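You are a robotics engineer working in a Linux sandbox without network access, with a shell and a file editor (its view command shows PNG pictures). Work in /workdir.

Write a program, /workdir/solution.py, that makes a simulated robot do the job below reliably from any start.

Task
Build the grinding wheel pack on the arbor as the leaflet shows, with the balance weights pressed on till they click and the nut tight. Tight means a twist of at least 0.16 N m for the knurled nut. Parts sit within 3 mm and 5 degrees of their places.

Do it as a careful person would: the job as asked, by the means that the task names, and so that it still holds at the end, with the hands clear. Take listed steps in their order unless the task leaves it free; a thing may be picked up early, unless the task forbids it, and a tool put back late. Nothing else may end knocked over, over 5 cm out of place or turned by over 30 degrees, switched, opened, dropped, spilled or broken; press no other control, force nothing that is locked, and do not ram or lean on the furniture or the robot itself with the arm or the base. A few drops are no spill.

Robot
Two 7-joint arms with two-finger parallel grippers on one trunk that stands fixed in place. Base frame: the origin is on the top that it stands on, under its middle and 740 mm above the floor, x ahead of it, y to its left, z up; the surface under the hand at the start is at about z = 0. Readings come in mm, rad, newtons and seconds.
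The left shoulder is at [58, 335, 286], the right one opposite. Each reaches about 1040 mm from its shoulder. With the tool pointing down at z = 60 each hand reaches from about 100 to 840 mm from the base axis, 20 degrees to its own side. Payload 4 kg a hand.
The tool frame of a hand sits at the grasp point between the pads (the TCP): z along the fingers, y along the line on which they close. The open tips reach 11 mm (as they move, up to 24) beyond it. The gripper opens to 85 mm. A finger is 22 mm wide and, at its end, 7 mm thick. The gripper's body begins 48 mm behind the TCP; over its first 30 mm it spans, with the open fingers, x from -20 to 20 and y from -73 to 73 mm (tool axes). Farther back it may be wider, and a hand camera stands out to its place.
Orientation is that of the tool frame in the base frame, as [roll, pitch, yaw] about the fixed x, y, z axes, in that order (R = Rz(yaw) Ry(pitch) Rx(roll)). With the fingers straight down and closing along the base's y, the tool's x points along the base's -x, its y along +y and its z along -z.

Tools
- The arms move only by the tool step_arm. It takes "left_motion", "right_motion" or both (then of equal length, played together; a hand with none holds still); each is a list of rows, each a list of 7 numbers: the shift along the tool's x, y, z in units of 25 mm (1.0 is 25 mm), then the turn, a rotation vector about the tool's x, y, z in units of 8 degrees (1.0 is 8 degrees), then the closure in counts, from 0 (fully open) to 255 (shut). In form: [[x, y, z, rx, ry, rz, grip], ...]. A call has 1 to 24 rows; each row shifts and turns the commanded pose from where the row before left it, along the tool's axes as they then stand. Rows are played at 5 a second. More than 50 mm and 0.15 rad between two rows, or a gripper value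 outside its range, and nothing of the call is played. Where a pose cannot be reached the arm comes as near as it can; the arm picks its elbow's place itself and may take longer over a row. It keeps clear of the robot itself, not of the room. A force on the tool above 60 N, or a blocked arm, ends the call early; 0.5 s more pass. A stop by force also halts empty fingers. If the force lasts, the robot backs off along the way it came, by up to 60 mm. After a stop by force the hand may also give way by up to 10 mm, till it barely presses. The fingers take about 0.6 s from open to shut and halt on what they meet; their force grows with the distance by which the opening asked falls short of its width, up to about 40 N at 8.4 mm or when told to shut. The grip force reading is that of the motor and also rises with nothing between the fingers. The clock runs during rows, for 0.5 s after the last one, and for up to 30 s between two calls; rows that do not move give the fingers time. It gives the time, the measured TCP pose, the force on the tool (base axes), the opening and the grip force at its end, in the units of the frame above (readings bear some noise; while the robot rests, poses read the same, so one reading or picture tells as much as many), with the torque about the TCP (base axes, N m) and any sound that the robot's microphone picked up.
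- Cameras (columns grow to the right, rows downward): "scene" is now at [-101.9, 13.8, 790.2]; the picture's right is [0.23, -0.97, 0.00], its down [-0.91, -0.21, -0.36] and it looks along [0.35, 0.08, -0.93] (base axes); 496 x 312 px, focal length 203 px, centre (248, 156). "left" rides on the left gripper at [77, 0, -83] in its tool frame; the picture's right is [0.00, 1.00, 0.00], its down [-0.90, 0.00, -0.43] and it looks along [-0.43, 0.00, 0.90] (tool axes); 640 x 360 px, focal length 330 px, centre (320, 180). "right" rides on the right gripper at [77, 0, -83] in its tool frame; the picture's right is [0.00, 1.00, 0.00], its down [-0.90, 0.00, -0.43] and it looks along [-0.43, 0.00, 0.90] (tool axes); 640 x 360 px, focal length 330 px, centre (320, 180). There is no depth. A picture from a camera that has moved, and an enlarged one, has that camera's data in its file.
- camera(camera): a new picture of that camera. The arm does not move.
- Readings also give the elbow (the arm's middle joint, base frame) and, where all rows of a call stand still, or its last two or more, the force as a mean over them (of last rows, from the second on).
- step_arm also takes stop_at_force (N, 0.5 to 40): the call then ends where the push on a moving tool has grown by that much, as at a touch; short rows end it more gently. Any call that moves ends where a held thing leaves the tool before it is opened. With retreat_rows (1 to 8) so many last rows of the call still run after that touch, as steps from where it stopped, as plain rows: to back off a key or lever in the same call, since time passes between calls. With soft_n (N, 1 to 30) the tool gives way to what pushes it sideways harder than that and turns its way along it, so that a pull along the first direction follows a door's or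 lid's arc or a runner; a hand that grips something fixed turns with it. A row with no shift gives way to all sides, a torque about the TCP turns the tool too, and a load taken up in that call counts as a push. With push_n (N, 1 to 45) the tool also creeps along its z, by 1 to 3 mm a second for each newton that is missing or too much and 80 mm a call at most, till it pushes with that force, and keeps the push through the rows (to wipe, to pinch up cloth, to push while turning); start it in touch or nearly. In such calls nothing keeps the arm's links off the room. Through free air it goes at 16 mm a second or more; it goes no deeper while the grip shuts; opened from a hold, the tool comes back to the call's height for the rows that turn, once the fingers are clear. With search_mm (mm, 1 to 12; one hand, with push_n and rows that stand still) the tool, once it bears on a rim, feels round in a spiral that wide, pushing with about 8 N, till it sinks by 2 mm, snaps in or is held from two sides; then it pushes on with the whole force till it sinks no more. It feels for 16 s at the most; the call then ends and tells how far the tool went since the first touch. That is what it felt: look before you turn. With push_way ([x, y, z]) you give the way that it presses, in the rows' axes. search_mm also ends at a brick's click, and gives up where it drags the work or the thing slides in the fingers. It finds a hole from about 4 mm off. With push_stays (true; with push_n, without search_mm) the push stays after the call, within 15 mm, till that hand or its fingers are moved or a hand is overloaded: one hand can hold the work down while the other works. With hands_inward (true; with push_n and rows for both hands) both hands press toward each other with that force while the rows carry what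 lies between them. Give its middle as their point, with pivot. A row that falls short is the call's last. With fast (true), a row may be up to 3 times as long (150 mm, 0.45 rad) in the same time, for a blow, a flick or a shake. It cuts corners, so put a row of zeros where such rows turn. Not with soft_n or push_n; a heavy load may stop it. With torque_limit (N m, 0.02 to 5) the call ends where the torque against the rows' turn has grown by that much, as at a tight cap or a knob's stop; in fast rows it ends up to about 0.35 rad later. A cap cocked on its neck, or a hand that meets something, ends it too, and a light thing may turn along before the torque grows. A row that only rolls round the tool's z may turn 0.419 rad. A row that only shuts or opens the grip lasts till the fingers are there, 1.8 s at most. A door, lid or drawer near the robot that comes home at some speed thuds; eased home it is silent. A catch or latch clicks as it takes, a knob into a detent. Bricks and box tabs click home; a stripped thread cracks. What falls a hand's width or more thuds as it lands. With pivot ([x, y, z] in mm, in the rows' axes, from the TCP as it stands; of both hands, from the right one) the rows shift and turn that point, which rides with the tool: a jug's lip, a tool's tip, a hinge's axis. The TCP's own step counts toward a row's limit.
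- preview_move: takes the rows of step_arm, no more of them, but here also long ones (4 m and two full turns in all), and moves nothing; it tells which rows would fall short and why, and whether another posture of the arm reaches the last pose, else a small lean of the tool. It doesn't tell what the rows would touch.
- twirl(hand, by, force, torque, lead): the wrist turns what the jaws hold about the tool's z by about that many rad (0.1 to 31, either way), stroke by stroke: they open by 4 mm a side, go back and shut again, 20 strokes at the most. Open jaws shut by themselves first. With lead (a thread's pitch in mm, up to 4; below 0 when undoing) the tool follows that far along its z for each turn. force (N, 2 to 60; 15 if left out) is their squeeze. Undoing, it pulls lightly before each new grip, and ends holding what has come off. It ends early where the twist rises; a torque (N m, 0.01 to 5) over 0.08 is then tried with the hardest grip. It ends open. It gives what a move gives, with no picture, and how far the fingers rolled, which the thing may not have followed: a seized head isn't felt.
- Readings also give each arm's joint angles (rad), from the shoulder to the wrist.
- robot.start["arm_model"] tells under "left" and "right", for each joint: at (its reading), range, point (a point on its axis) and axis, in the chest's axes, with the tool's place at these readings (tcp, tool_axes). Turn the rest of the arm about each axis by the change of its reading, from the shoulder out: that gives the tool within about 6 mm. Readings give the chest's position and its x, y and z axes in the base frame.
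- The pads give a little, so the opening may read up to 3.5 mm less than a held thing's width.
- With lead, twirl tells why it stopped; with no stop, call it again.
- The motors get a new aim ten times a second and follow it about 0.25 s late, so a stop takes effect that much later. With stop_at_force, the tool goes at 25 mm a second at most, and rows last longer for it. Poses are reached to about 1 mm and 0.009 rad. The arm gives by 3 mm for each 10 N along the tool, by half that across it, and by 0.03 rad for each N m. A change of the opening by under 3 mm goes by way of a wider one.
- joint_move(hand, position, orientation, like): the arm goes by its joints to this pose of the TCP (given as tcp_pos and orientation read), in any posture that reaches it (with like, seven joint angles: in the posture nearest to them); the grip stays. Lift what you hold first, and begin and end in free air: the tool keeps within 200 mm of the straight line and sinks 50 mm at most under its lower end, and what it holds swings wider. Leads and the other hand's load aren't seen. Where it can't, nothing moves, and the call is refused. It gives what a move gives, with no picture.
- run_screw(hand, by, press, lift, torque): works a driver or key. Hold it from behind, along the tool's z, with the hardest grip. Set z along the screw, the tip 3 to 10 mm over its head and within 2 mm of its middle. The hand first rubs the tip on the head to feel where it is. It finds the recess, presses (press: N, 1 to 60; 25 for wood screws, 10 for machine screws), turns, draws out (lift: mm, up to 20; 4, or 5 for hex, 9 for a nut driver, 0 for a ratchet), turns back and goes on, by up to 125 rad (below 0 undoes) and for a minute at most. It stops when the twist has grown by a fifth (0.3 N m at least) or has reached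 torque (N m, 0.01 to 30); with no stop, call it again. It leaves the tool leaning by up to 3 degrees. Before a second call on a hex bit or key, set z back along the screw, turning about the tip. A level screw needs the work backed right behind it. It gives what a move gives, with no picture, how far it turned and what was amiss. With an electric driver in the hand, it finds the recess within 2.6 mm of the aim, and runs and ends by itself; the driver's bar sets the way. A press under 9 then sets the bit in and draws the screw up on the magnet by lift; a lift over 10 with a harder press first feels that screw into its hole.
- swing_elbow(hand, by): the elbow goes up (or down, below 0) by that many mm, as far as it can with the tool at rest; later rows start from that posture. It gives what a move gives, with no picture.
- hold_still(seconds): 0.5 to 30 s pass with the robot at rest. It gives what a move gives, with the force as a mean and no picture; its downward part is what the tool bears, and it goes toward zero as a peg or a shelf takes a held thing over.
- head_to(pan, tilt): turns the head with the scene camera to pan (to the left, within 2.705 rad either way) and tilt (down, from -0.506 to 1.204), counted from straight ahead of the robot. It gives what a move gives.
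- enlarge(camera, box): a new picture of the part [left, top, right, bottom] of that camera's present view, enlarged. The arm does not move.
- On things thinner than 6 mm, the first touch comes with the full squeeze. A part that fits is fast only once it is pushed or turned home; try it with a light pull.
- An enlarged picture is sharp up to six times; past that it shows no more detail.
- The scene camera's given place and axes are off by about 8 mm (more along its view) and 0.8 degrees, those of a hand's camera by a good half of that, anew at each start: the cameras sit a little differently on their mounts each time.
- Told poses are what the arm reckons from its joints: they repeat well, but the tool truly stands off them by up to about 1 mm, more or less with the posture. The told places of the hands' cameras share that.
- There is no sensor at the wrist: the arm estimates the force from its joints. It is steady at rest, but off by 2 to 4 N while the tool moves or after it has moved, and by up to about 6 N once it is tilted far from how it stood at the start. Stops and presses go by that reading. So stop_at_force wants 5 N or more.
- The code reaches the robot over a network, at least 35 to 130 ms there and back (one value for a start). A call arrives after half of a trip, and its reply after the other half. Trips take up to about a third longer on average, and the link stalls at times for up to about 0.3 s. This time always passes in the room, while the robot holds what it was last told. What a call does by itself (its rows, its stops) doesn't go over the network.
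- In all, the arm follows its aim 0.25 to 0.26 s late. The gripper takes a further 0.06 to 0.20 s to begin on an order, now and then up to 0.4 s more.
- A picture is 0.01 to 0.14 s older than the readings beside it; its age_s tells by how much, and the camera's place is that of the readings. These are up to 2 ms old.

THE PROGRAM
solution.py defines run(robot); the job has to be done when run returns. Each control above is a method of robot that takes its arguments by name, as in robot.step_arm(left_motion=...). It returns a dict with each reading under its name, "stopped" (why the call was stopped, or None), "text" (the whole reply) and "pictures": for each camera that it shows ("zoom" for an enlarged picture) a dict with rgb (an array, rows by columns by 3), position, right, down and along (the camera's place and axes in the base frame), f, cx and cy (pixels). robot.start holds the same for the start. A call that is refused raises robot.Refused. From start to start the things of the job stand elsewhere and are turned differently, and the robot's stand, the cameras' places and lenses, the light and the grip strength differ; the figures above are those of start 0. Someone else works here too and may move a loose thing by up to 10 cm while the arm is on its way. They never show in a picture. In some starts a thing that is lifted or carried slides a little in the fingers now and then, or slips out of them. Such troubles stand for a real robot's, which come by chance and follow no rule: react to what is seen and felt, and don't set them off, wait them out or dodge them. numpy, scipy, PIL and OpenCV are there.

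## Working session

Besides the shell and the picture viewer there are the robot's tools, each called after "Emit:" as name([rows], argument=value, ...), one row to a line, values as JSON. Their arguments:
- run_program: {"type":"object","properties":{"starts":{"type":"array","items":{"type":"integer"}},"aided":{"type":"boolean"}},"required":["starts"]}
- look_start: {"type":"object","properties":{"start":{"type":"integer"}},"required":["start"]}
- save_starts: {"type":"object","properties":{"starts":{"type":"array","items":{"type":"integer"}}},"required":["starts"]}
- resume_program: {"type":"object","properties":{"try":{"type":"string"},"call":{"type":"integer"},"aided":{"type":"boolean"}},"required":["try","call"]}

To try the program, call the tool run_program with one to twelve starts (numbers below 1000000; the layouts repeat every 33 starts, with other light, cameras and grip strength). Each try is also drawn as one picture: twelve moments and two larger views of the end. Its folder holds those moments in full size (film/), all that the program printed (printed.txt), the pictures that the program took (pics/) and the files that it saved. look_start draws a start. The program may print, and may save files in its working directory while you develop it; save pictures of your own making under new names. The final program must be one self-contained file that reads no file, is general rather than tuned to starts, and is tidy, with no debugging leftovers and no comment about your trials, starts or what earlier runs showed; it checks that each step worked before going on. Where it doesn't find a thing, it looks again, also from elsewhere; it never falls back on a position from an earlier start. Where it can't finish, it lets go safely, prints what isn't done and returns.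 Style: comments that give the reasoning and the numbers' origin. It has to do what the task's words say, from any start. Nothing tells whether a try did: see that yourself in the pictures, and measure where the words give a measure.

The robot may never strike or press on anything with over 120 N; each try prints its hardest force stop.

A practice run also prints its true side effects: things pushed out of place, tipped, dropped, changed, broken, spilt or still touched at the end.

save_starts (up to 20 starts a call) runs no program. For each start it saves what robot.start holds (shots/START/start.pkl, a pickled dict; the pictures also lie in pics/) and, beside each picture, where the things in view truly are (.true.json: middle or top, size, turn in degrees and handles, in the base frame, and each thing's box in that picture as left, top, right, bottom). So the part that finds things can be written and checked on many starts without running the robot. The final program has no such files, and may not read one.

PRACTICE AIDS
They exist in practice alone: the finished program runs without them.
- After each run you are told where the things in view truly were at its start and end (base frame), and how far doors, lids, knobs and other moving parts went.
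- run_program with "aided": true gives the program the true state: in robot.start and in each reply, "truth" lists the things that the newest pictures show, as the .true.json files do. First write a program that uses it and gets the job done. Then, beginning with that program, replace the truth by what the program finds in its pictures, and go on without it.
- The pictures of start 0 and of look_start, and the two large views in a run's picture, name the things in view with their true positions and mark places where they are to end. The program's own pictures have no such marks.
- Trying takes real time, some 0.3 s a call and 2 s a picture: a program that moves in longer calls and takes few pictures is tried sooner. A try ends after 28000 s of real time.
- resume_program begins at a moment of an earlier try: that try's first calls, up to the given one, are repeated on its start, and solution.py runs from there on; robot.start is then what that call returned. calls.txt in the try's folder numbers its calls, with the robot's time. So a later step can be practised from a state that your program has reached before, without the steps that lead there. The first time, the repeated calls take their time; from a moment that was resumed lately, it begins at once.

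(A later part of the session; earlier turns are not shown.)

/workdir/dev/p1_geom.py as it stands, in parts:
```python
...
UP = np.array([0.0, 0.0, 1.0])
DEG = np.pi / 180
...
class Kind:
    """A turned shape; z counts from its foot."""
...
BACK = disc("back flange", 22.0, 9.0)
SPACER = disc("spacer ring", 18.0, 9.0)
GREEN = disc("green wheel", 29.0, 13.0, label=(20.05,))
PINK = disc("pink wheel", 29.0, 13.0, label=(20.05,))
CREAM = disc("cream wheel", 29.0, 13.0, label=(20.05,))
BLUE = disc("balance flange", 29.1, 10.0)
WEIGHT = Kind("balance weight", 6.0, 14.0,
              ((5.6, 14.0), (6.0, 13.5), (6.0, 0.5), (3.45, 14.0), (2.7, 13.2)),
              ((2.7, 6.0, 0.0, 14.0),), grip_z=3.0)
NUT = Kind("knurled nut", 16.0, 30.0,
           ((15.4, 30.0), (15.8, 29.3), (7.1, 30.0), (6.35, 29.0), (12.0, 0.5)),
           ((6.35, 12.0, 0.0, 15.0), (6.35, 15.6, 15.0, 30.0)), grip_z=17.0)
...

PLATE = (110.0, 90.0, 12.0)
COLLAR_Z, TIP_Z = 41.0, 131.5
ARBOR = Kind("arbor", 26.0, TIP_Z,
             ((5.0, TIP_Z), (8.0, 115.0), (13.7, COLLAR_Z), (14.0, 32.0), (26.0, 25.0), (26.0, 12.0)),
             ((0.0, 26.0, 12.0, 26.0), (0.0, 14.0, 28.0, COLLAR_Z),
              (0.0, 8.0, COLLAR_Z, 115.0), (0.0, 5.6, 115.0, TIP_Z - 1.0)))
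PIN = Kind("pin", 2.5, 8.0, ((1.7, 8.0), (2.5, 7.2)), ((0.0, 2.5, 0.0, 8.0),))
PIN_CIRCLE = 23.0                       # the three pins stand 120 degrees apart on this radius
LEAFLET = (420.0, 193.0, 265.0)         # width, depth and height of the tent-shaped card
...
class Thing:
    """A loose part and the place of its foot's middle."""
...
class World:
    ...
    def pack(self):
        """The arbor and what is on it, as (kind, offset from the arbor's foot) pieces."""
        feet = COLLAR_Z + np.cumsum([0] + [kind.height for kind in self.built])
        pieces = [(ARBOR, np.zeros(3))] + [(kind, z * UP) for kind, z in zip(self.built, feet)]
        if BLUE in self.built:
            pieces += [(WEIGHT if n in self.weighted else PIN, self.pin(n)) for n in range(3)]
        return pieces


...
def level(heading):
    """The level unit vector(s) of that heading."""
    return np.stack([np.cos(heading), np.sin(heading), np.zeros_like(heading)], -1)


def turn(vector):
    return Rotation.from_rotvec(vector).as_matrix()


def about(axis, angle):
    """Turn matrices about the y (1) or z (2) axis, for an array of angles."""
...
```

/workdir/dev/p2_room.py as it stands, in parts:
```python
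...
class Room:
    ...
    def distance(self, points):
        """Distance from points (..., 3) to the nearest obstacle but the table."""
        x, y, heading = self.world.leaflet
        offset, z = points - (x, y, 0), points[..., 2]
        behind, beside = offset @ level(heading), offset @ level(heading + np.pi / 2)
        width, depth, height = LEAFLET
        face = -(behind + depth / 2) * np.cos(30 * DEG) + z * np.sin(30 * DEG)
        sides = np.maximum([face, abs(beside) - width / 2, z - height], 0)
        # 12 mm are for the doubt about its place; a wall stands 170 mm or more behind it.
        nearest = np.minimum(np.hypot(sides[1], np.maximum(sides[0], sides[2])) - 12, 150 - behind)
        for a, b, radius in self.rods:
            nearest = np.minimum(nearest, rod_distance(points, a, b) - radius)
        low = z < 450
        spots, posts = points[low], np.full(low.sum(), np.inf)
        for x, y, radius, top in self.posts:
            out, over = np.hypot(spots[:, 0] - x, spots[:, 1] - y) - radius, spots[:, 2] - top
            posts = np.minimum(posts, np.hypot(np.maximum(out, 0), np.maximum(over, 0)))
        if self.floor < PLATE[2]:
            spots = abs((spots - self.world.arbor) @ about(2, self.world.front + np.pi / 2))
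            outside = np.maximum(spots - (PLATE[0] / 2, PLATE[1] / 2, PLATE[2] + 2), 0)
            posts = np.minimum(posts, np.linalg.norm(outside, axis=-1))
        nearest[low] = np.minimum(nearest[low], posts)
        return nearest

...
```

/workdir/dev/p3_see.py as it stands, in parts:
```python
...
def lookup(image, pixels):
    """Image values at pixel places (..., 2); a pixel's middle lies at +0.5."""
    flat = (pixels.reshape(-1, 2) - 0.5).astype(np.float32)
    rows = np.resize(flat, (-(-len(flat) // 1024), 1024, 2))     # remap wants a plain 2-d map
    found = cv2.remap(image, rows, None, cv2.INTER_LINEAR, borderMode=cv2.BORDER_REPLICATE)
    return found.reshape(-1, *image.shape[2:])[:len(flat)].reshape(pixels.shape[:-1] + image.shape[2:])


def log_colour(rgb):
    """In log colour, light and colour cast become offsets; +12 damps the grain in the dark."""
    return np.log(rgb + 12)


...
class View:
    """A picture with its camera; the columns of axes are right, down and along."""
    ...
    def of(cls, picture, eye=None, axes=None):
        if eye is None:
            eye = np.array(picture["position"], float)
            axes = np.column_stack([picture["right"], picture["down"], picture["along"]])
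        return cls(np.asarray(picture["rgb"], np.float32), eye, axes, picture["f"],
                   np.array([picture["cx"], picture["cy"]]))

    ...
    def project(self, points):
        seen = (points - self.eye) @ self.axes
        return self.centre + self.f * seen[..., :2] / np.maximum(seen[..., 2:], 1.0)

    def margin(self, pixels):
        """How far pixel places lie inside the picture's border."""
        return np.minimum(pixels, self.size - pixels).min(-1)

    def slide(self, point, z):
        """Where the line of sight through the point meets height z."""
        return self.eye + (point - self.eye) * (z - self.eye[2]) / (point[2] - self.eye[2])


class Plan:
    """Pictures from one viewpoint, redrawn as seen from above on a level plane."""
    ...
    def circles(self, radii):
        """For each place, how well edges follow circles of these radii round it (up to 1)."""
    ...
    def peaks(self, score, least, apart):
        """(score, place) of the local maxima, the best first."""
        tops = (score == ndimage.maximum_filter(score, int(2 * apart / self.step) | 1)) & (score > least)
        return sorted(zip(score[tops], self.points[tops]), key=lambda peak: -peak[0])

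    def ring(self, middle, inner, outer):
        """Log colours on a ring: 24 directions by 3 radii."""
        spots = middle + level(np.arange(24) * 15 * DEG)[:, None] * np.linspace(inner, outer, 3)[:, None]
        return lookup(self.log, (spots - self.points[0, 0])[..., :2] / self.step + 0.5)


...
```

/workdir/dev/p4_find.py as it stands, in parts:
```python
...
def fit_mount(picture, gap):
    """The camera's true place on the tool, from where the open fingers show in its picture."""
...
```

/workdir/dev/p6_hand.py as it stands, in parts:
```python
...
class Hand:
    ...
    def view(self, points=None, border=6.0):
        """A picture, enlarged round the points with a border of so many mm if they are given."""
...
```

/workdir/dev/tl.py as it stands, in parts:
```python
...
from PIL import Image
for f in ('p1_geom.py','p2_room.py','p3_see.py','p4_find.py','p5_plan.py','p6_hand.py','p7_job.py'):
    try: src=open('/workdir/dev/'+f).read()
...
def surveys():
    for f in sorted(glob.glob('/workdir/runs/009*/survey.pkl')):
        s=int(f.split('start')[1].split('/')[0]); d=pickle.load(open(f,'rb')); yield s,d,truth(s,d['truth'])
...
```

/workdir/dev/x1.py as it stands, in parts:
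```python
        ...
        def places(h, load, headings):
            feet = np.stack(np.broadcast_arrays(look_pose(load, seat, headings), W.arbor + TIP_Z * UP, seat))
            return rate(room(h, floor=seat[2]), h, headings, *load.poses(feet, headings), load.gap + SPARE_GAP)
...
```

```bash
cd /workdir; sed -E 's/\{.stopped.: .([^:]*):.*/STOP \1/' runs/010_start0/printed.txt | cut -c1-150 | head -120
```

```text
  #1 2.5 step_arm l  [478.4, 256.7, 376.4] F[1.4, -0.9, -1.5] gap 85.2/0.1  
  #2 3.9 step_arm r  [442.3, -123.4, 395.0] F[-0.5, -0.6, -1.4] gap 85.2/0.1  
  #3 8.6 joint_move l  [478.2, 294.3, 471.1] F[0.9, -1.7, 0.2] gap 85.2/0.1  dq 0.01
  #4 13.3 joint_move l  [434.6, 329.9, 579.1] F[0.3, -1.6, -0.3] gap 85.2/0.0  dq 0.07
  #5 17.5 joint_move r  [468.2, -226.0, 482.1] F[0.1, 0.3, -0.2] gap 85.2/0.0  dq 0.01
  #6 21.8 joint_move r  [434.8, -330.2, 579.7] F[-0.9, 0.5, -0.6] gap 85.2/0.0  dq 0.10
back flange right [np.float64(8.799242707908972), np.float64(7.993778010549198)] 135.0 [ 1.08  0.98 -0.    1.16 -0.74  0.95  1.7 ]
  #7 25.0 joint_move r  [498.3, 55.4, 370.8] F[-0.7, -0.6, 0.4] gap 85.2/0.0  dq 0.01
  #8 28.1 joint_move r  [224.1, 336.6, 98.6] F[0.8, -0.4, -0.5] gap 85.2/0.0  dq 0.05
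  #9 29.3 step_arm r  [224.2, 336.5, 99.8] F[0.0, -0.8, 0.1] gap 58.1/0.0  
   fit001 sup 0.99 at [198.11 363.28  -0.34] moved [ 1.11 -0.72 -0.34] turned [ 0.  0. -0.]
  #11 30.7 step_arm r  [201.6, 360.5, 45.4] F[1.3, -0.2, 0.6] gap 58.1/0.0  
  #12 32.0 step_arm r {'stop_at_force': 8} [201.5, 359.8, 24.8] F[0.4, 0.1, 0.8] gap 58.1/0.1  
  #13 33.7 step_arm r  [201.2, 359.7, 24.7] F[-0.1, -0.7, 0.1] gap 43.7/38.9  
  #14 35.0 step_arm r  [202.4, 359.9, 84.4] F[0.2, -1.0, -2.3] gap 43.7/39.1  
   fit002 sup 0.89 at [199.1  363.26  59.45] moved [-0.11  0.17  0.31] turned [ 0.19 -0.35  0.  ]
 place 135.0 [ 0.22  0.46 -0.    1.98 -0.57  1.12  2.49] 4.180644370739014
  #16 38.3 joint_move r  [317.1, -118.3, 168.7] F[1.0, -0.7, -2.2] gap 43.7/39.0  dq 0.07
   fit003 sup 0.93 at [ 313.88 -115.02  143.77] moved [-0.02 -0.    0.04] turned [-0.01  0.04 -0.  ]
   fit004 sup 0.86 at [280.01 -81.07   0.7 ] moved [ 0.21 -0.27  0.7 ] turned [0.03 0.19 0.  ]
  #19 39.7 step_arm r  [283.0, -84.4, 161.6] F[0.3, -0.6, 0.0] gap 43.7/39.5  
 off [ -0.61   0.03 136.67] [ 0.1   0.05 57.3 ]
  #20 40.8 step_arm r  [283.4, -84.5, 161.5] F[0.3, -0.4, -0.8] gap 43.7/39.6  
   fit005 sup 0.93 at [280.19 -81.19 136.57] moved [-0.    0.01  0.01] turned [ 0.03 -0.33  0.  ]
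  #22 45.7 step_arm r {'stop_at_force': 10} [283.4, -84.1, 67.1] F[0.9, -0.4, 0.1] gap 43.7/39.7 STOP stopped in row 5 (right hand)
 seated True [-0.23  0.35 42.17] want 41.0
  #23 46.8 step_arm r  [283.9, -84.0, 67.1] F[-1.1, -1.4, 0.3] gap 43.7/38.9  
   fit006 sup 0.55 at [280.31 -80.3   42.42] moved [-0.34  0.41  0.25] turned [ 0.09 -3.82  0.  ]
  #25 48.0 step_arm r  [283.9, -84.0, 67.1] F[0.1, 0.3, -0.2] gap 58.1/0.0  
  #26 50.0 step_arm r  [285.2, -83.7, 187.8] F[1.1, -0.2, -0.3] gap 58.1/0.1  
   fit007 sup 0.89 at [280.54 -81.04   0.94] moved [ 0.74 -0.24  0.94] turned [-0.01 -0.05  0.  ]
green wheel right [np.float64(7.082762198715235), np.float64(6.990882142438459)] 150.0 [-0.47  0.65 -0.59  2.16 -0.    0.94  2.51]
  #28 52.8 joint_move r  [259.6, -258.7, 97.4] F[0.4, -0.4, -0.1] gap 58.1/0.0  dq 0.03
  #29 53.9 step_arm r  [259.5, -258.7, 97.3] F[0.3, 0.1, 0.5] gap 72.0/0.1  
   fit008 sup 0.93 at [ 226.71 -240.73    0.83] moved [-0.29 -0.73  0.83] turned [0.01 0.01 0.  ]
  #31 55.4 step_arm r  [229.2, -242.4, 42.6] F[0.4, -0.3, -0.3] gap 72.0/0.1  
  #32 56.7 step_arm r {'stop_at_force': 8} [229.0, -242.4, 23.4] F[-0.2, 0.7, 0.5] gap 72.0/0.1  
  #33 58.3 step_arm r  [229.1, -242.4, 23.6] F[-0.3, -0.4, 0.4] gap 58.1/38.9  
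  #34 59.5 step_arm r  [229.2, -242.3, 83.6] F[1.5, -0.2, -1.8] gap 58.1/39.2  
   fit009 sup 0.86 at [ 226.71 -240.8    60.75] moved [ 0.09 -0.02  0.31] turned [-0.08  0.49  0.  ]
 place 135.0 [ 0.21  0.48 -0.    1.96 -0.56  1.14  2.51] 3.940507403607717
  #36 62.4 joint_move r  [320.5, -121.8, 165.9] F[0.3, -0.6, -0.7] gap 58.1/39.1  dq 0.05
   fit010 sup 0.85 at [ 318.17 -119.63  143.17] moved [-0.06  0.03  0.09] turned [-0.01 -0.35 -0.  ]
   fit011 sup 0.76 at [279.87 -80.57   0.16] moved [0.07 0.23 0.16] turned [ 0.16  0.03 -0.  ]
  #39 63.7 step_arm r  [282.6, -82.7, 159.7] F[1.1, -0.6, -1.6] gap 58.1/39.1  
 off [  0.51   0.42 136.96] [-0.1  -0.15 57.3 ]
  #40 64.9 step_arm r  [283.1, -83.0, 159.6] F[1.4, -0.8, -1.3] gap 58.1/39.8  
   fit012 sup 0.87 at [280.89 -80.7  136.91] moved [-0.03  0.05  0.04] turned [-0.01 -0.41 -0.  ]
  #42 69.4 step_arm r {'stop_at_force': 10} [282.5, -83.0, 74.5] F[0.8, -0.2, 0.1] gap 58.1/39.1 STOP stopped in row 5 (right hand)
 seated True [ 0.38  0.15 51.77] want 50.0
  #43 70.5 step_arm r  [282.5, -82.9, 74.5] F[0.6, -0.6, -0.1] gap 58.1/39.3  
   fit013 sup 0.65 at [280.45 -80.72  51.7 ] moved [ 0.14 -0.07 -0.07] turned [-0.18  1.05  0.  ]
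  #45 71.6 step_arm r  [282.5, -82.9, 74.4] F[0.3, -0.7, -0.5] gap 72.5/0.2  
  #46 73.3 step_arm r  [282.6, -83.6, 185.7] F[0.5, -0.1, -0.3] gap 72.5/0.2  
   fit014 sup 0.81 at [280.22 -80.73   2.13] moved [0.42 0.07 2.13] turned [ 0.1  -0.06  0.  ]
spacer ring right [np.float64(7.9142960703709235), np.float64(5.748406546874924)] 59.99999999999999 [ 1.12  0.51 -0.    2.31 -0.15 -0.3   0.08]
  #48 78.8 joint_move r  [272.6, 25.1, 148.5] F[0.9, -0.5, -1.2] gap 72.5/0.1  dq 0.01
  #49 81.9 joint_move r  [280.5, 97.4, 99.8] F[-0.3, 0.4, -0.2] gap 72.5/0.1  dq 0.03
  #50 83.4 step_arm r  [280.5, 97.5, 99.9] F[0.0, -0.6, -0.7] gap 50.4/0.0  
   fit015 sup 0.85 at [300.17 130.49  -0.31] moved [ 0.17 -1.51 -0.31] turned [ 0.   -0.01  0.  ]
  #52 84.8 step_arm r  [297.8, 126.6, 46.8] F[-0.4, -0.3, -0.4] gap 50.4/0.1  
  #53 86.2 step_arm r {'stop_at_force': 8} [296.5, 126.2, 25.6] F[1.1, -0.4, 0.2] gap 50.4/0.1  
  #54 87.8 step_arm r  [296.4, 126.1, 25.8] F[0.6, -0.7, -0.3] gap 36.0/35.2  
  #55 89.2 step_arm r  [296.4, 126.3, 86.5] F[0.1, 0.1, -1.1] gap 36.0/35.4  
   fit016 sup 0.92 at [299.41 131.26  60.85] moved [0.38 0.43 0.42] turned [ 0.25 -0.04  0.  ]
 place 135.0 [ 0.23  0.46 -0.    1.98 -0.57  1.12  2.49] 3.927387016452165
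  #57 95.4 joint_move r  [350.2, -45.6, 154.9] F[-0.4, 0.0, -0.8] gap 36.0/35.3  dq 0.01
  #58 98.3 joint_move r  [314.5, -116.1, 169.2] F[-0.6, 0.1, -0.6] gap 36.0/35.6  dq 0.06
   fit017 sup 0.94 at [ 310.69 -112.    143.55] moved [-0.   -0.11  0.03] turned [ 0.07  0.28 -0.  ]
   fit018 sup 0.84 at [280.03 -80.32   1.88] moved [0.23 0.48 1.88] turned [0.29 0.18 0.  ]
  #61 99.7 step_arm r  [284.5, -85.2, 161.9] F[1.0, 0.2, 0.4] gap 36.0/35.0  
 off [  0.24  -0.22 136.25] [-0.12  0.2  57.3 ]
  #62 100.8 step_arm r  [284.5, -85.2, 161.9] F[1.6, 0.0, -0.8] gap 36.0/35.7  
   fit019 sup 0.98 at [280.63 -81.14 136.34] moved [-0.03 -0.    0.09] turned [ 0.15 -0.12  0.  ]
  #64 104.8 step_arm r {'stop_at_force': 10} [284.4, -85.2, 90.0] F[1.2, -1.2, 1.1] gap 36.0/34.8 STOP stopped in row 4 (right hand)
 seated True [ 0.14 -0.22 64.35] want 63.0
  #65 106.0 step_arm r  [284.3, -85.0, 90.0] F[1.2, 0.0, 0.6] gap 36.0/35.3  
   fit020 sup 0.60 at [280.65 -81.09  65.11] moved [ 0.2  -0.15  0.76] turned [ 0.02  1.09 -0.  ]
  #67 107.2 step_arm r  [284.3, -85.1, 89.9] F[1.1, 0.0, 0.2] gap 50.4/0.1  
  #68 108.8 step_arm r  [284.3, -85.3, 188.7] F[0.2, -0.6, 0.0] gap 50.4/0.1  
   fit021 sup 0.85 at [280.36 -80.44   1.98] moved [0.56 0.36 1.98] turned [ 0.11 -0.03 -0.  ]
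pink wheel right [np.float64(8.641512361463583), np.float64(6.065017813371584)] 135.0 [-0.27  0.78 -0.5   1.78 -0.17  1.03  2.3 ]
  #70 110.9 joint_move r  [400.6, -177.5, 96.9] F[0.9, 0.4, -0.4] gap 50.4/0.2  dq 0.01
  #71 111.9 step_arm r  [400.6, -177.3, 96.9] F[0.4, 0.2, 0.1] gap 72.5/0.0  
   fit022 sup 0.84 at [ 374.48 -152.64    1.28] moved [ 0.48 -1.64  1.28] turned [-0.    0.01 -0.  ]
  #73 113.3 step_arm r  [376.8, -154.4, 43.1] F[0.3, -0.7, 0.2] gap 72.5/0.0  
  #74 114.7 step_arm r {'stop_at_force': 8} [376.4, -155.0, 23.6] F[0.4, -1.1, -0.7] gap 72.5/0.2  
  #75 116.3 step_arm r  [376.4, -155.1, 23.7] F[0.2, -1.3, 0.1] gap 58.1/38.9  
  #76 117.7 step_arm r  [375.9, -155.0, 83.6] F[0.8, -0.8, -0.7] gap 58.1/38.8  
   fit023 sup 0.85 at [ 373.61 -152.54   60.36] moved [-0.15  0.22 -0.1 ] turned [ 0.2   0.32 -0.  ]
 place 135.0 [-0.26  0.56 -0.66  1.97 -0.27  1.    2.17] 3.1592649143317266
  #78 119.0 joint_move r  [321.2, -122.6, 166.9] F[-0.1, -0.4, -1.1] gap 58.1/38.4  dq 0.02
   fit024 sup 0.85 at [ 318.86 -120.02  143.76] moved [-0.05 -0.02  0.09] turned [ 0.19 -0.01  0.  ]
   fit025 sup 0.84 at [280.09 -80.49   1.05] moved [0.29 0.31 1.05] turned [ 0.27  0.17 -0.  ]
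  #81 120.4 step_arm r  [282.1, -83.3, 158.9] F[0.7, -0.4, -0.3] gap 58.1/39.0  
 off [ -0.68   0.29 135.75] [ 0.04  0.07 57.3 ]
  #82 121.6 step_arm r  [282.4, -83.7, 158.9] F[1.1, -0.5, -1.5] gap 58.1/38.8  
   fit026 sup 0.83 at [280.02 -81.14 135.8 ] moved [-0.02  0.04  0.04] turned [-0.01 -0.22 -0.  ]
  #84 125.2 step_arm r {'stop_at_force': 10} [282.3, -83.4, 96.7] F[0.3, 0.5, 0.9] gap 58.1/38.9 STOP stopped in row 4 (right hand)
 seated True [-0.53  0.2  73.56] want 72.0
  #85 126.4 step_arm r  [282.3, -83.3, 96.7] F[-0.2, 0.2, 0.0] gap 58.1/38.8  
   fit027 sup 0.67 at [279.93 -80.8   73.66] moved [ 0.02 -0.04  0.1 ] turned [ 0.22  0.39 -0.  ]
  #87 127.6 step_arm r  [282.3, -83.3, 96.7] F[-0.3, 0.5, -0.2] gap 72.5/0.0  
  #88 129.2 step_arm r  [282.6, -82.9, 186.6] F[1.2, -0.8, 0.0] gap 72.5/0.1  
   fit028 sup 0.83 at [279.82 -80.85   2.4 ] moved [ 0.02 -0.05  2.4 ] turned [ 0.03  0.18 -0.  ]
spacer ring right [np.float64(6.709859992484551), np.float64(6.104872132742896)] 135.0 [-0.59  0.74 -0.52  1.86 -0.03  1.1   2.48]
  #90 131.4 joint_move r  [363.0, -312.1, 99.9] F[0.3, -0.5, 0.0] gap 72.5/0.0  dq 0.02
  #91 132.5 step_arm r  [363.0, -311.9, 99.9] F[0.1, -0.4, -0.7] gap 50.4/0.1  
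   fit029 sup 0.81 at [ 335.21 -285.11   -0.37] moved [ 0.21 -1.11 -0.37] turned [ 0.02  0.01 -0.  ]
  #93 133.9 step_arm r  [337.7, -288.8, 46.4] F[0.5, 0.0, -0.5] gap 50.4/0.1  
  #94 135.3 step_arm r {'stop_at_force': 8} [340.0, -288.2, 25.8] F[1.4, -0.2, 0.2] gap 50.4/0.1  
  #95 136.9 step_arm r  [339.7, -288.5, 26.6] F[0.8, 0.2, 0.1] gap 36.0/39.1  
  #96 138.1 step_arm r  [339.6, -288.4, 86.5] F[1.3, -0.2, -0.9] gap 36.0/39.5  
   fit030 sup 0.89 at [ 335.6  -284.37   60.11] moved [-0.37  0.44 -0.28] turned [-0.11 -0.43 -0.  ]
 place 135.0 [-0.25  0.54 -0.68  1.98 -0.27  0.99  2.14] 3.4181936321407314
  #98 139.9 joint_move r  [314.9, -115.3, 170.1] F[1.0, -0.7, -1.0] gap 36.0/39.2  dq 0.03
   fit031 sup 0.97 at [ 311.14 -111.43  143.74] moved [ 0.05 -0.02  0.07] turned [-0.06  0.24  0.  ]
   fit032 sup 0.83 at [279.57 -80.5    2.  ] moved [-0.23  0.3   2.  ] turned [ 0.22  0.38 -0.  ]
  #101 141.5 step_arm r  [284.1, -85.3, 163.0] F[0.9, -1.4, 0.3] gap 36.0/39.3  
 off [ -0.22  -0.49 136.66] [ 0.08  0.11 57.3 ]
```

View /workdir/runs/010_start0/film.png

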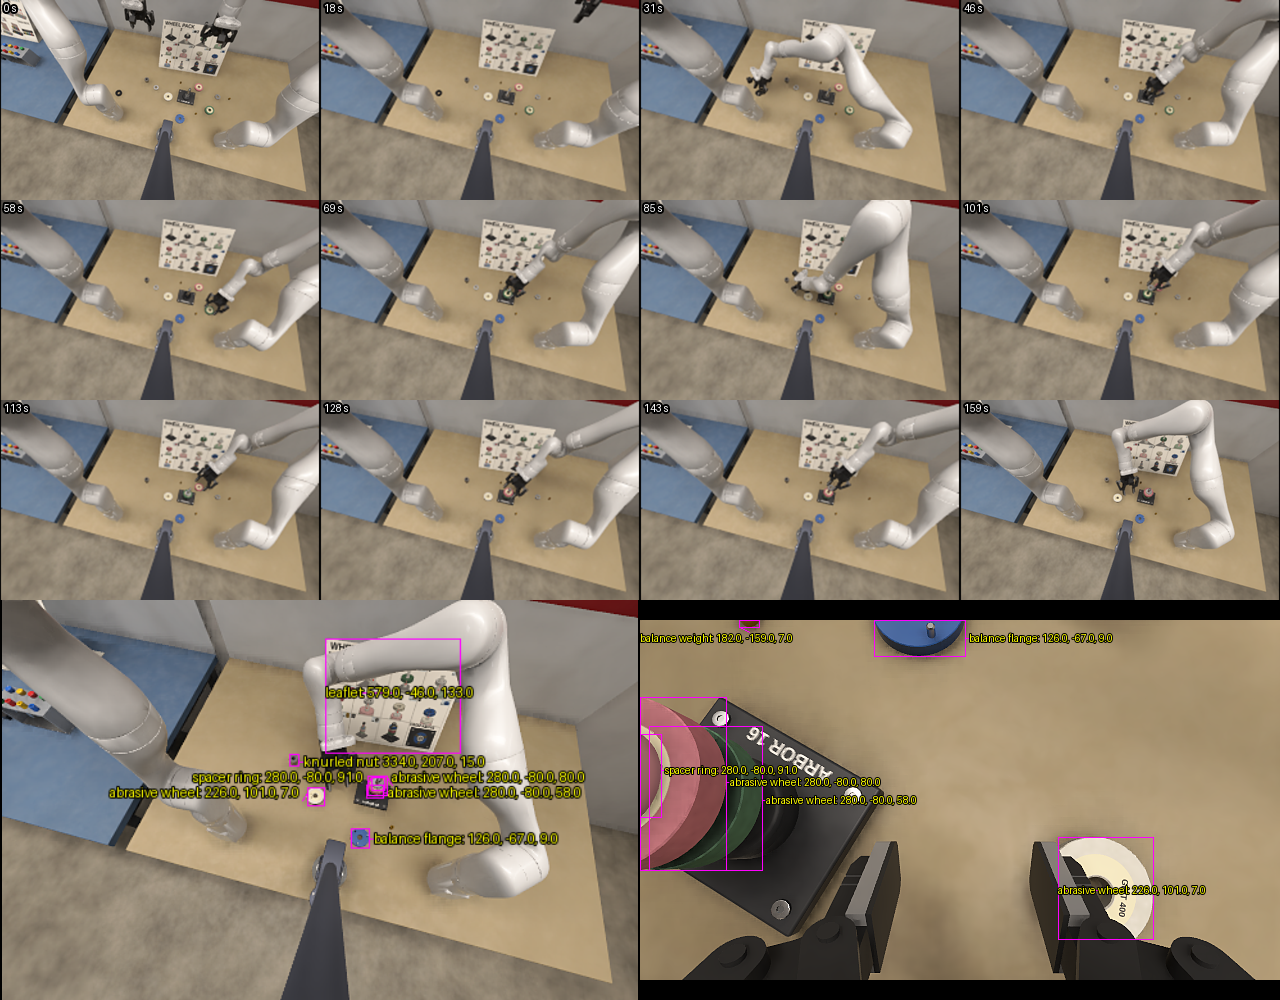

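```bash
cd /workdir/dev; python3 - <<'E'
s=open('p1_geom.py').read()
s=s.replace("COLLAR_Z, TIP_Z = 41.0, 131.5","COLLAR_Z, TIP_Z = 42.0, 132.0")
s=s.replace("(8.0, 115.0), (13.7, COLLAR_Z)","(8.0, 115.7), (13.7, COLLAR_Z)").replace("(0.0, 8.0, COLLAR_Z, 115.0), (0.0, 5.6, 115.0, TIP_Z - 1.0)","(0.0, 8.0, COLLAR_Z, 115.7), (0.0, 5.6, 115.7, TIP_Z - 1.0)")
s=s.replace('PIN = Kind(','SCREW = Kind("plate screw", 4.3, 2.0, ((4.3, 1.0),), ((0.0, 4.3, 0.0, 1.5),))\nSCREWS = np.array([(x, y, PLATE[2]) for x in (-34, 34) for y in (-44, 44)])\nPIN = Kind(')
s=s.replace("PLATE = (110.0, 90.0, 12.0)","PLATE = (90.0, 110.0, 12.0)             # x points to its lettered long side")
s=s.replace('''        pieces = [(ARBOR, np.zeros(3))] + [(kind, z * UP) for kind, z in zip(self.built, feet)]
''','''        pieces = [(ARBOR, np.zeros(3))] + [(SCREW, about(2, self.front) @ screw) for screw in SCREWS]
        pieces += [(kind, z * UP) for kind, z in zip(self.built, feet)]
''')
open('p1_geom.py','w').write(s)
s=open('p2_room.py').read()
s=s.replace("about(2, self.world.front + np.pi / 2)","about(2, self.world.front)")
open('p2_room.py','w').write(s)
s=open('p3_see.py').read()
s=s.replace('''    def ring(self, middle, inner, outer):
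        """Log colours on a ring: 24 directions by 3 radii."""
        spots = middle + level(np.arange(24) * 15 * DEG)[:, None] * np.linspace(inner, outer, 3)[:, None]
        return lookup(self.log, (spots - self.points[0, 0])[..., :2] / self.step + 0.5)
''','''    def read(self, image, spots):
        """Values of a map of this plan at these places."""
        return lookup(image, (spots - self.points[0, 0])[..., :2] / self.step + 0.5)

    def ring(self, middle, inner, outer):
        """Log colours on a ring, in 24 directions at 3 radii."""
        spots = middle + level(np.arange(24) * 15 * DEG)[:, None] * np.linspace(inner, outer, 3)[:, None]
        return self.read(self.log, spots).reshape(-1, 3)
''')
open('p3_see.py','w').write(s)
E
cat >> p4_find.py <<'E'


def tint(log):
    """Log colours as brightness, green over red and blue over red."""
    return log @ np.array([[1 / 3, -1, -1], [1 / 3, 1, 0], [1 / 3, 0, 1]], np.float32)


def table_colour(view):
    """The table's log colour in this camera, from the stretch before the robot's trunk."""
    pixels = view.project(np.array(list(product(range(150, 460, 10), range(-250, 260, 10), [0]))))
    return np.median(lookup(log_colour(view.rgb), pixels[view.margin(pixels) > 0]), axis=0)


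def is_table(log, table):
    """Shade and sheen change the table's brightness much, its hue little."""
    return (abs(tint(log - table) - (-0.1, 0, 0)) < (0.65, 0.07, 0.14)).all(-1)


def find_plate(plan, table):
    """The arbor's foot and the heading of a long side of its plate (either one)."""
    small = tint(cv2.resize(plan.log, None, fx=0.25, fy=0.25, interpolation=cv2.INTER_AREA) - table)
    bare = cv2.resize(is_table(plan.log, table).astype(np.float32), small.shape[1::-1], interpolation=cv2.INTER_AREA)
    y, x = np.mgrid[-24:25, -24:25] * 4 * plan.step
    inside, outside = np.hypot(x, y) < 46, abs(np.hypot(x, y) - 84) < 10
    # Coarsely: a dark grey patch with table all round it.
    dark = ((small[..., 0] < -0.2) & (small[..., 2] > 0.15)).astype(np.float32)
    patch = cv2.filter2D(dark, -1, inside / inside.sum()) * cv2.filter2D(bare, -1, outside / outside.sum())
    tops = np.argwhere((patch == ndimage.maximum_filter(patch, 25)) & (patch > 0.15))
    # Finely: the plate's straight edges and its four screws, at any turn.
    screws = plan.circles([SCREW.radius])
    along = np.linspace(-0.42, 0.42, 16)[:, None]
    sides = np.array([(side / 2 * np.eye(3)[i] + along * np.eye(3)[1 - i]) * PLATE
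                      for i in (0, 1) for side in (-1, 1)])
    shifts = np.array(list(product(np.arange(-16, 17, 1.5), np.arange(-16, 17, 1.5), [0])))
    best = (0.0, None, None)
    for (row, column), heading in product(tops, np.arange(0, 180, 3) * DEG):
        middles = plan.points[4 * row, 4 * column] + shifts
        rot = about(2, heading).T
        spots = middles[:, None, None] + sides @ rot
        across = np.cos(2 * heading) * plan.read(plan.cos, spots) + np.sin(2 * heading) * plan.read(plan.sin, spots)
        score = (across.mean(2) @ [1, 1, -1, -1] / 4 + plan.read(screws, middles[:, None] + SCREWS @ rot).mean(1)) / 2
        best = max(best, (score.max(), middles[score.argmax()], heading), key=lambda entry: entry[0])
    if best[0] < 0.35:
        return None
    return plan.view.slide(best[1], PLATE[2]) * (1, 1, 0), best[2]


def find_leaflet(view, table, arbor):
    """The leaflet's x, y and heading: white paper with the dark "from above" panel on it."""
    def on_face(us, ss):
        """u runs to the reader's right from the middle, s up the face, which leans by 30 degrees."""
        return np.array([(-LEAFLET[1] / 2 + s / 2, -u, 4 + s * 0.866) for u, s in product(us, ss)])

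    spread = np.linspace(-195, 195, 14)
    groups = (on_face([118, 185], [22, 47, 72]), on_face([95, 202], [20, 47, 75]),      # panel, beside it
              on_face(spread[:10], [9]), on_face([-200, 200], [40, 90]),                # foot and sides
              np.array([(-LEAFLET[1] / 2 - 12, u, 0) for u in spread]),                 # table before it
              on_face([50], [229]), on_face([-151], [141]), on_face([150], [141]))      # wheels, flange
    colours = tint(cv2.GaussianBlur(log_colour(view.rgb), (0, 0), 0.8) - table)

    def score(places):
        rot = np.swapaxes(about(2, places[:, 2]), 1, 2)
        panel, beside, foot, sides, before, green, pink, blue = (
            lookup(colours, view.project((places * (1, 1, 0))[:, None] + group @ rot)) for group in groups)
        paper = np.concatenate([beside, foot, sides], 1)
        white = np.minimum(paper[..., 0] + 0.1, paper[..., 2] * 1.5).clip(-0.3, 0.35).mean(1)
        hues = (green[:, 0, 1] - pink[:, 0, 1]).clip(0, 0.4) + (blue[:, 0, 2] - 0.3).clip(0, 0.4)
        return (3 * white - panel[..., 0].clip(-0.7, 0.3).mean(1) + 0.5 * hues
                - 3 * abs(before[..., 2]).clip(0, 0.3).mean(1))

    # It stands within sight of the arbor and faces it, more or less.
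    grid = np.mgrid[-420:421:12, -420:421:12, -36:37:6].reshape(3, -1).T * (1, 1, DEG)
    grid = grid[abs(np.hypot(grid[:, 0], grid[:, 1]) - 310) < 110]
    grid += np.column_stack([np.full((len(grid), 2), arbor[:2]), np.arctan2(grid[:, 1], grid[:, 0])])
    best = grid[score(grid).argmax()]
    grid = best + np.mgrid[-15:16:2.5, -15:16:2.5, -8:9].reshape(3, -1).T * (1, 1, DEG)
    scores = score(grid)
    return (tuple(grid[scores > scores.max() - 0.05].mean(0)), scores.max()) if scores.max() > 0.6 else None


# The tint of each wheel-sized part's face against the table.
WHEEL_TINTS = {GREEN: (-0.26, 0.38, 0.38), PINK: (0.07, -0.30, -0.04),
               CREAM: (0.38, 0.08, 0.24), BLUE: (-0.18, 0.45, 1.0)}


def find_parts(plan, table):
    """The parts that stand upright on the table in this plan."""
    found = []
    for kind, outer, bore in ((GREEN, 28.7, 8.8), (BACK, 21.7, 8.8), (SPACER, 17.7, 8.8),
                              (NUT, 15.7, 6.8), (WEIGHT, 5.8, 3.0)):
        # The top face is nearer to the camera than the plan's plane, so it looks larger.
        scale = (plan.view.eye[2] - plan.points[0, 0, 2]) / (plan.view.eye[2] - kind.height)
        outer, bore = outer * scale, bore * scale
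        for score, place in plan.peaks(plan.circles((outer, bore)), 0.45, outer):
            round_it = plan.ring(place, outer + 8, outer + 16)
            bare = is_table(round_it, table)
            if bare.mean() < 0.4:
                continue
            ground = np.median(round_it[bare], axis=0)
            rim = (0.76 * outer, 0.9 * outer) if kind is GREEN else (0.7 * bore + 0.3 * outer, 0.2 * bore + 0.8 * outer)
            face, hole = (tint(np.median(plan.ring(place, *radii), axis=0) - ground) for radii in (rim, (0, bore / 2)))
            steel = abs(face[1] - 0.1) < 0.15 and 0.12 < face[2] < 0.75
            name = kind
            if kind is GREEN:
                miss = {k: np.linalg.norm((face - t) * (0.4, 1, 0.6)) for k, t in WHEEL_TINTS.items()}
                name = min(miss, key=miss.get)
                fits, score = miss[name] < 0.3, score + 0.3     # its label also passes for a smaller ring
            elif kind is BACK:
                fits = score > 0.55 and face[0] < -0.3 and 0.1 < face[2] < 0.8
            elif kind is SPACER:
                fits = score > 0.6 and steel and face[0] > -0.45
            elif kind is NUT:
                fits, score = score > 0.6 and steel, score + 0.1 * np.clip(-hole[0] - 0.7, -1, 1)
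            else:
                fits = face[2] < -0.15 and hole[0] < -0.4
            if fits:
                found.append((score, Thing(name, plan.view.slide(place, name.height) * (1, 1, 0))))
    parts = []
    for score, thing in sorted(found, key=lambda entry: -entry[0]):
        if all(np.linalg.norm(thing.at - other.at) > 0.9 * (thing.kind.radius + other.kind.radius) for other in parts):
            thing.score = score
            parts.append(thing)
    return parts
E
cat > t19.py <<'E'
from tl import *
import time
for s,d,(th,leaf) in surveys():
    st=pickle.load(open(f'../shots/{s}/start.pkl','rb'))
    for cam in ('scene','left','right'):
        pose=()
        if cam!='scene':
            m=fit_mount(st['pictures'][cam],85.2); S=d[cam]['state']; R=Rotation.from_euler('xyz',S[cam+'_orientation']).as_matrix(); pose=(S[cam+'_tcp_pos']+R@m.at,R@m.axes)
        wide=View.of(d[cam]['wide'],*pose); tab=table_colour(wide)
        t=time.time(); pl=Plan([View.of(t,*pose) for t in d[cam]['tiles']],(520,0),(560,700),10.,1.); t1=time.time()
        P=find_parts(pl,tab); t2=time.time()
        pla=find_plate(pl,tab); t3=time.time()
        hit=[];false=[];err=[]
        for p in P:
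            n=[x for x in th if x.kind is p.kind and np.linalg.norm(x.at-p.at)<35]
            if n: hit.append(n[0]); err.append(p.at-n[0].at)
            else: false.append((p.kind.name,p.at[:2].round().tolist(),round(float(p.score),2)))
        print(s,cam,len(hit),'/',len(th),'bias',np.mean(err,0)[:2],np.std(err,0)[:2],'miss',[(x.kind.name[-6:],x.at[:2].tolist()) for x in th if x not in hit] if cam=='scene' else '','FALSE',false,'plate',pla and (pla[0][:2],round(pla[1]/DEG)))
        if cam=='scene':
            l=find_leaflet(wide,tab,pla[0]); print('    leaflet',l and ((np.array(l[0])-leaf-[*np.mean(err,0)[:2],0])/(1,1,DEG),l[1]),np.round([t1-t,t2-t1,t3-t2,time.time()-t3],1))
E
python3 t19.py
```

```text
1 scene 7 / 11 bias [-11.24   6.33] [1.89 1.96] miss [('flange', [738.0, 24.0]), ('r ring', [542.0, 107.0]), ('r ring', [409.0, -100.0]), ('ed nut', [731.0, 113.0])] FALSE [('cream wheel', [396.0, -95.0], 0.95), ('cream wheel', [527.0, 113.0], 0.91), ('balance weight', [910.0, -268.0], 0.5), ('balance weight', [956.0, -281.0], 0.47)] plate (array([608.24,  27.43]), 90)
    leaflet (array([-0.85,  0.77, -0.1 ]), np.float32(1.5048252)) [2.  0.8 1.1 0.1]
1 left 4 / 11 bias [-1.31 -0.59] [1.23 4.08] miss  FALSE [] plate None
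1 right 5 / 11 bias [ 0.31 -1.53] [0.43 0.41] miss  FALSE [] plate (array([620.59,  18.46]), 90)
10 scene 10 / 11 bias [-13.2    1.03] [6.86 3.81] miss [('flange', [703.0, -39.0])] FALSE [('cream wheel', [681.0, -40.0], 0.84)] plate (array([567.85, -19.45]), 90)
    leaflet (array([ 1.62, -7.99,  0.15]), np.float32(1.4303918)) [ 1.9  0.7 27.6  0.1]
10 left 3 / 11 bias [0.82 1.26] [0.74 0.32] miss  FALSE [] plate (array([579.71, -19.95]), 90)
10 right 5 / 11 bias [-0.54 -2.83] [0.41 0.4 ] miss  FALSE [] plate (array([578.72, -22.92]), 90)
13 scene 12 / 11 bias [-10.36 -23.76] [6.57 1.18] miss [('flange', [382.0, -233.0])] FALSE [('cream wheel', [377.0, -256.0], 0.91), ('balance weight', [710.0, 111.0], 0.56)] plate (array([474.08, -42.89]), 90)
    leaflet (array([-4.56, -3.76,  0.5 ]), np.float32(1.8793113)) [ 1.9  0.8 20.8  0.1]
13 left 4 / 11 bias [-4.88 -6.65] [0.57 1.59] miss  FALSE [] plate (array([476.03, -26.45]), 90)
13 right 5 / 11 bias [4.88 2.16] [0.35 0.33] miss  FALSE [('cream wheel', [386.0, -231.0], 0.97)] plate (array([485.49, -17.44]), 90)
14 scene 10 / 11 bias [-10.35  -7.48] [1.1  0.62] miss [('flange', [135.0, 48.0])] FALSE [('cream wheel', [124.0, 41.0], 0.96)] plate (array([ 220.23, -187.03]), 0)
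    leaflet (array([-2.81,  5.53, -0.03]), np.float32(2.0139852)) [1.9 0.8 3.5 0.1]
14 left 3 / 11 bias [-1.16  2.84] [0.22 0.05] miss  FALSE [] plate None
14 right 7 / 11 bias [ 2.53 -1.14] [0.44 0.57] miss  FALSE [('knurled nut', [273.0, -227.0], 0.56), ('knurled nut', [273.0, -142.0], 0.51)] plate (array([ 233.25, -180.94]), 0)
15 scene 12 / 11 bias [11.18 -3.61] [5.24 1.59] miss [('flange', [252.0, -37.0])] FALSE [('cream wheel', [262.0, -38.0], 0.95)] plate (array([593.78, -23.44]), 90)
    leaflet (array([ 8.72,  1.16, -0.63]), np.float32(1.8919582)) [ 1.7  0.7 35.2  0.2]
15 left 5 / 11 bias [-4.5  -0.15] [0.51 0.87] miss  FALSE [] plate (array([574.73, -19.96]), 90)
15 right 4 / 11 bias [ 0.79 -2.34] [0.36 0.69] miss  FALSE [('cream wheel', [256.0, -40.0], 0.8)] plate (array([580.22, -20.92]), 90)
20 scene 11 / 11 bias [10.99  1.37] [2.01 2.  ] miss [] FALSE [] plate (array([ 292.04, -180.04]), 0)
    leaflet (array([ 4.11, -1.46,  0.61]), np.float32(1.9397906)) [1.7 0.7 7.9 0.1]
20 left 5 / 11 bias [2.31 0.1 ] [0.51 0.27] miss  FALSE [] plate None
20 right 5 / 11 bias [-2.82 -0.36] [0.53 0.52] miss  FALSE [('cream wheel', [400.0, -72.0], 0.93)] plate (array([ 277.11, -178.95]), 0)
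25 scene 11 / 11 bias [11.97 -1.71] [1.17 1.99] miss [] FALSE [] plate (array([ 241.17, -182.04]), 0)
    leaflet (array([ 1.58, -1.66,  0.87]), np.float32(1.9282058)) [ 1.9  0.7 17.   0.1]
25 left 2 / 11 bias [0.89 2.41] [0.48 0.24] miss  FALSE [('cream wheel', [398.0, 86.0], 0.97)] plate None
25 right 8 / 11 bias [-1.31  1.71] [0.49 0.42] miss  FALSE [('knurled nut', [269.0, -225.0], 0.54)] plate (array([ 228.26, -178.46]), 0)
4 scene 10 / 11 bias [ -3.23 -11.  ] [2.07 3.74] miss [('flange', [212.0, 35.0])] FALSE [('cream wheel', [205.0, 25.0], 0.99)] plate (array([277.58, -92.27]), 0)
    leaflet (array([ 4.03, -3.89,  0.48]), np.float32(1.9783959)) [ 1.8  0.8 18.4  0.1]
4 left 5 / 11 bias [-0.97 -1.04] [0.67 0.33] miss  FALSE [] plate (array([278.12, -82.25]), 0)
4 right 5 / 11 bias [-5.4 -3.2] [1.86 3.57] miss  FALSE [] plate (array([273.12, -81.74]), 0)
5 scene 8 / 11 bias [-9.01  4.11] [1.76 2.47] miss [('flange', [357.0, -186.0]), ('weight', [177.0, -426.0]), ('weight', [204.0, -500.0])] FALSE [('cream wheel', [343.0, -180.0], 0.92)] plate (array([ 272.09, -275.3 ]), 0)
    leaflet (array([-4.15,  5.84,  0.83]), np.float32(1.96552)) [ 1.8  0.7 11.7  0.1]
5 left 3 / 11 bias [-2.95 -5.61] [0.08 0.26] miss  FALSE [] plate None
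5 right 8 / 11 bias [0.05 1.82] [0.64 0.56] miss  FALSE [('cream wheel', [359.0, -186.0], 0.99)] plate (array([ 279.59, -278.66]), 0)
8 scene 12 / 11 bias [-11.82 -16.7 ] [4.47 1.42] miss [('flange', [288.0, -62.0])] FALSE [('cream wheel', [277.0, -80.0], 0.89)] plate (array([471.09, -36.91]), 90)
    leaflet (array([-0.25,  2.46,  0.02]), np.float32(1.8650293)) [ 1.9  0.8 18.3  0.1]
8 left 4 / 11 bias [-3.62  6.84] [1.13 4.35] miss  FALSE [('cream wheel', [286.0, -55.0], 0.95)] plate (array([476.52, -15.47]), 90)
8 right 7 / 11 bias [ 3.12 -1.29] [0.53 1.14] miss  FALSE [('cream wheel', [294.0, -68.0], 0.91)] plate (array([482.52, -21.92]), 90)
```

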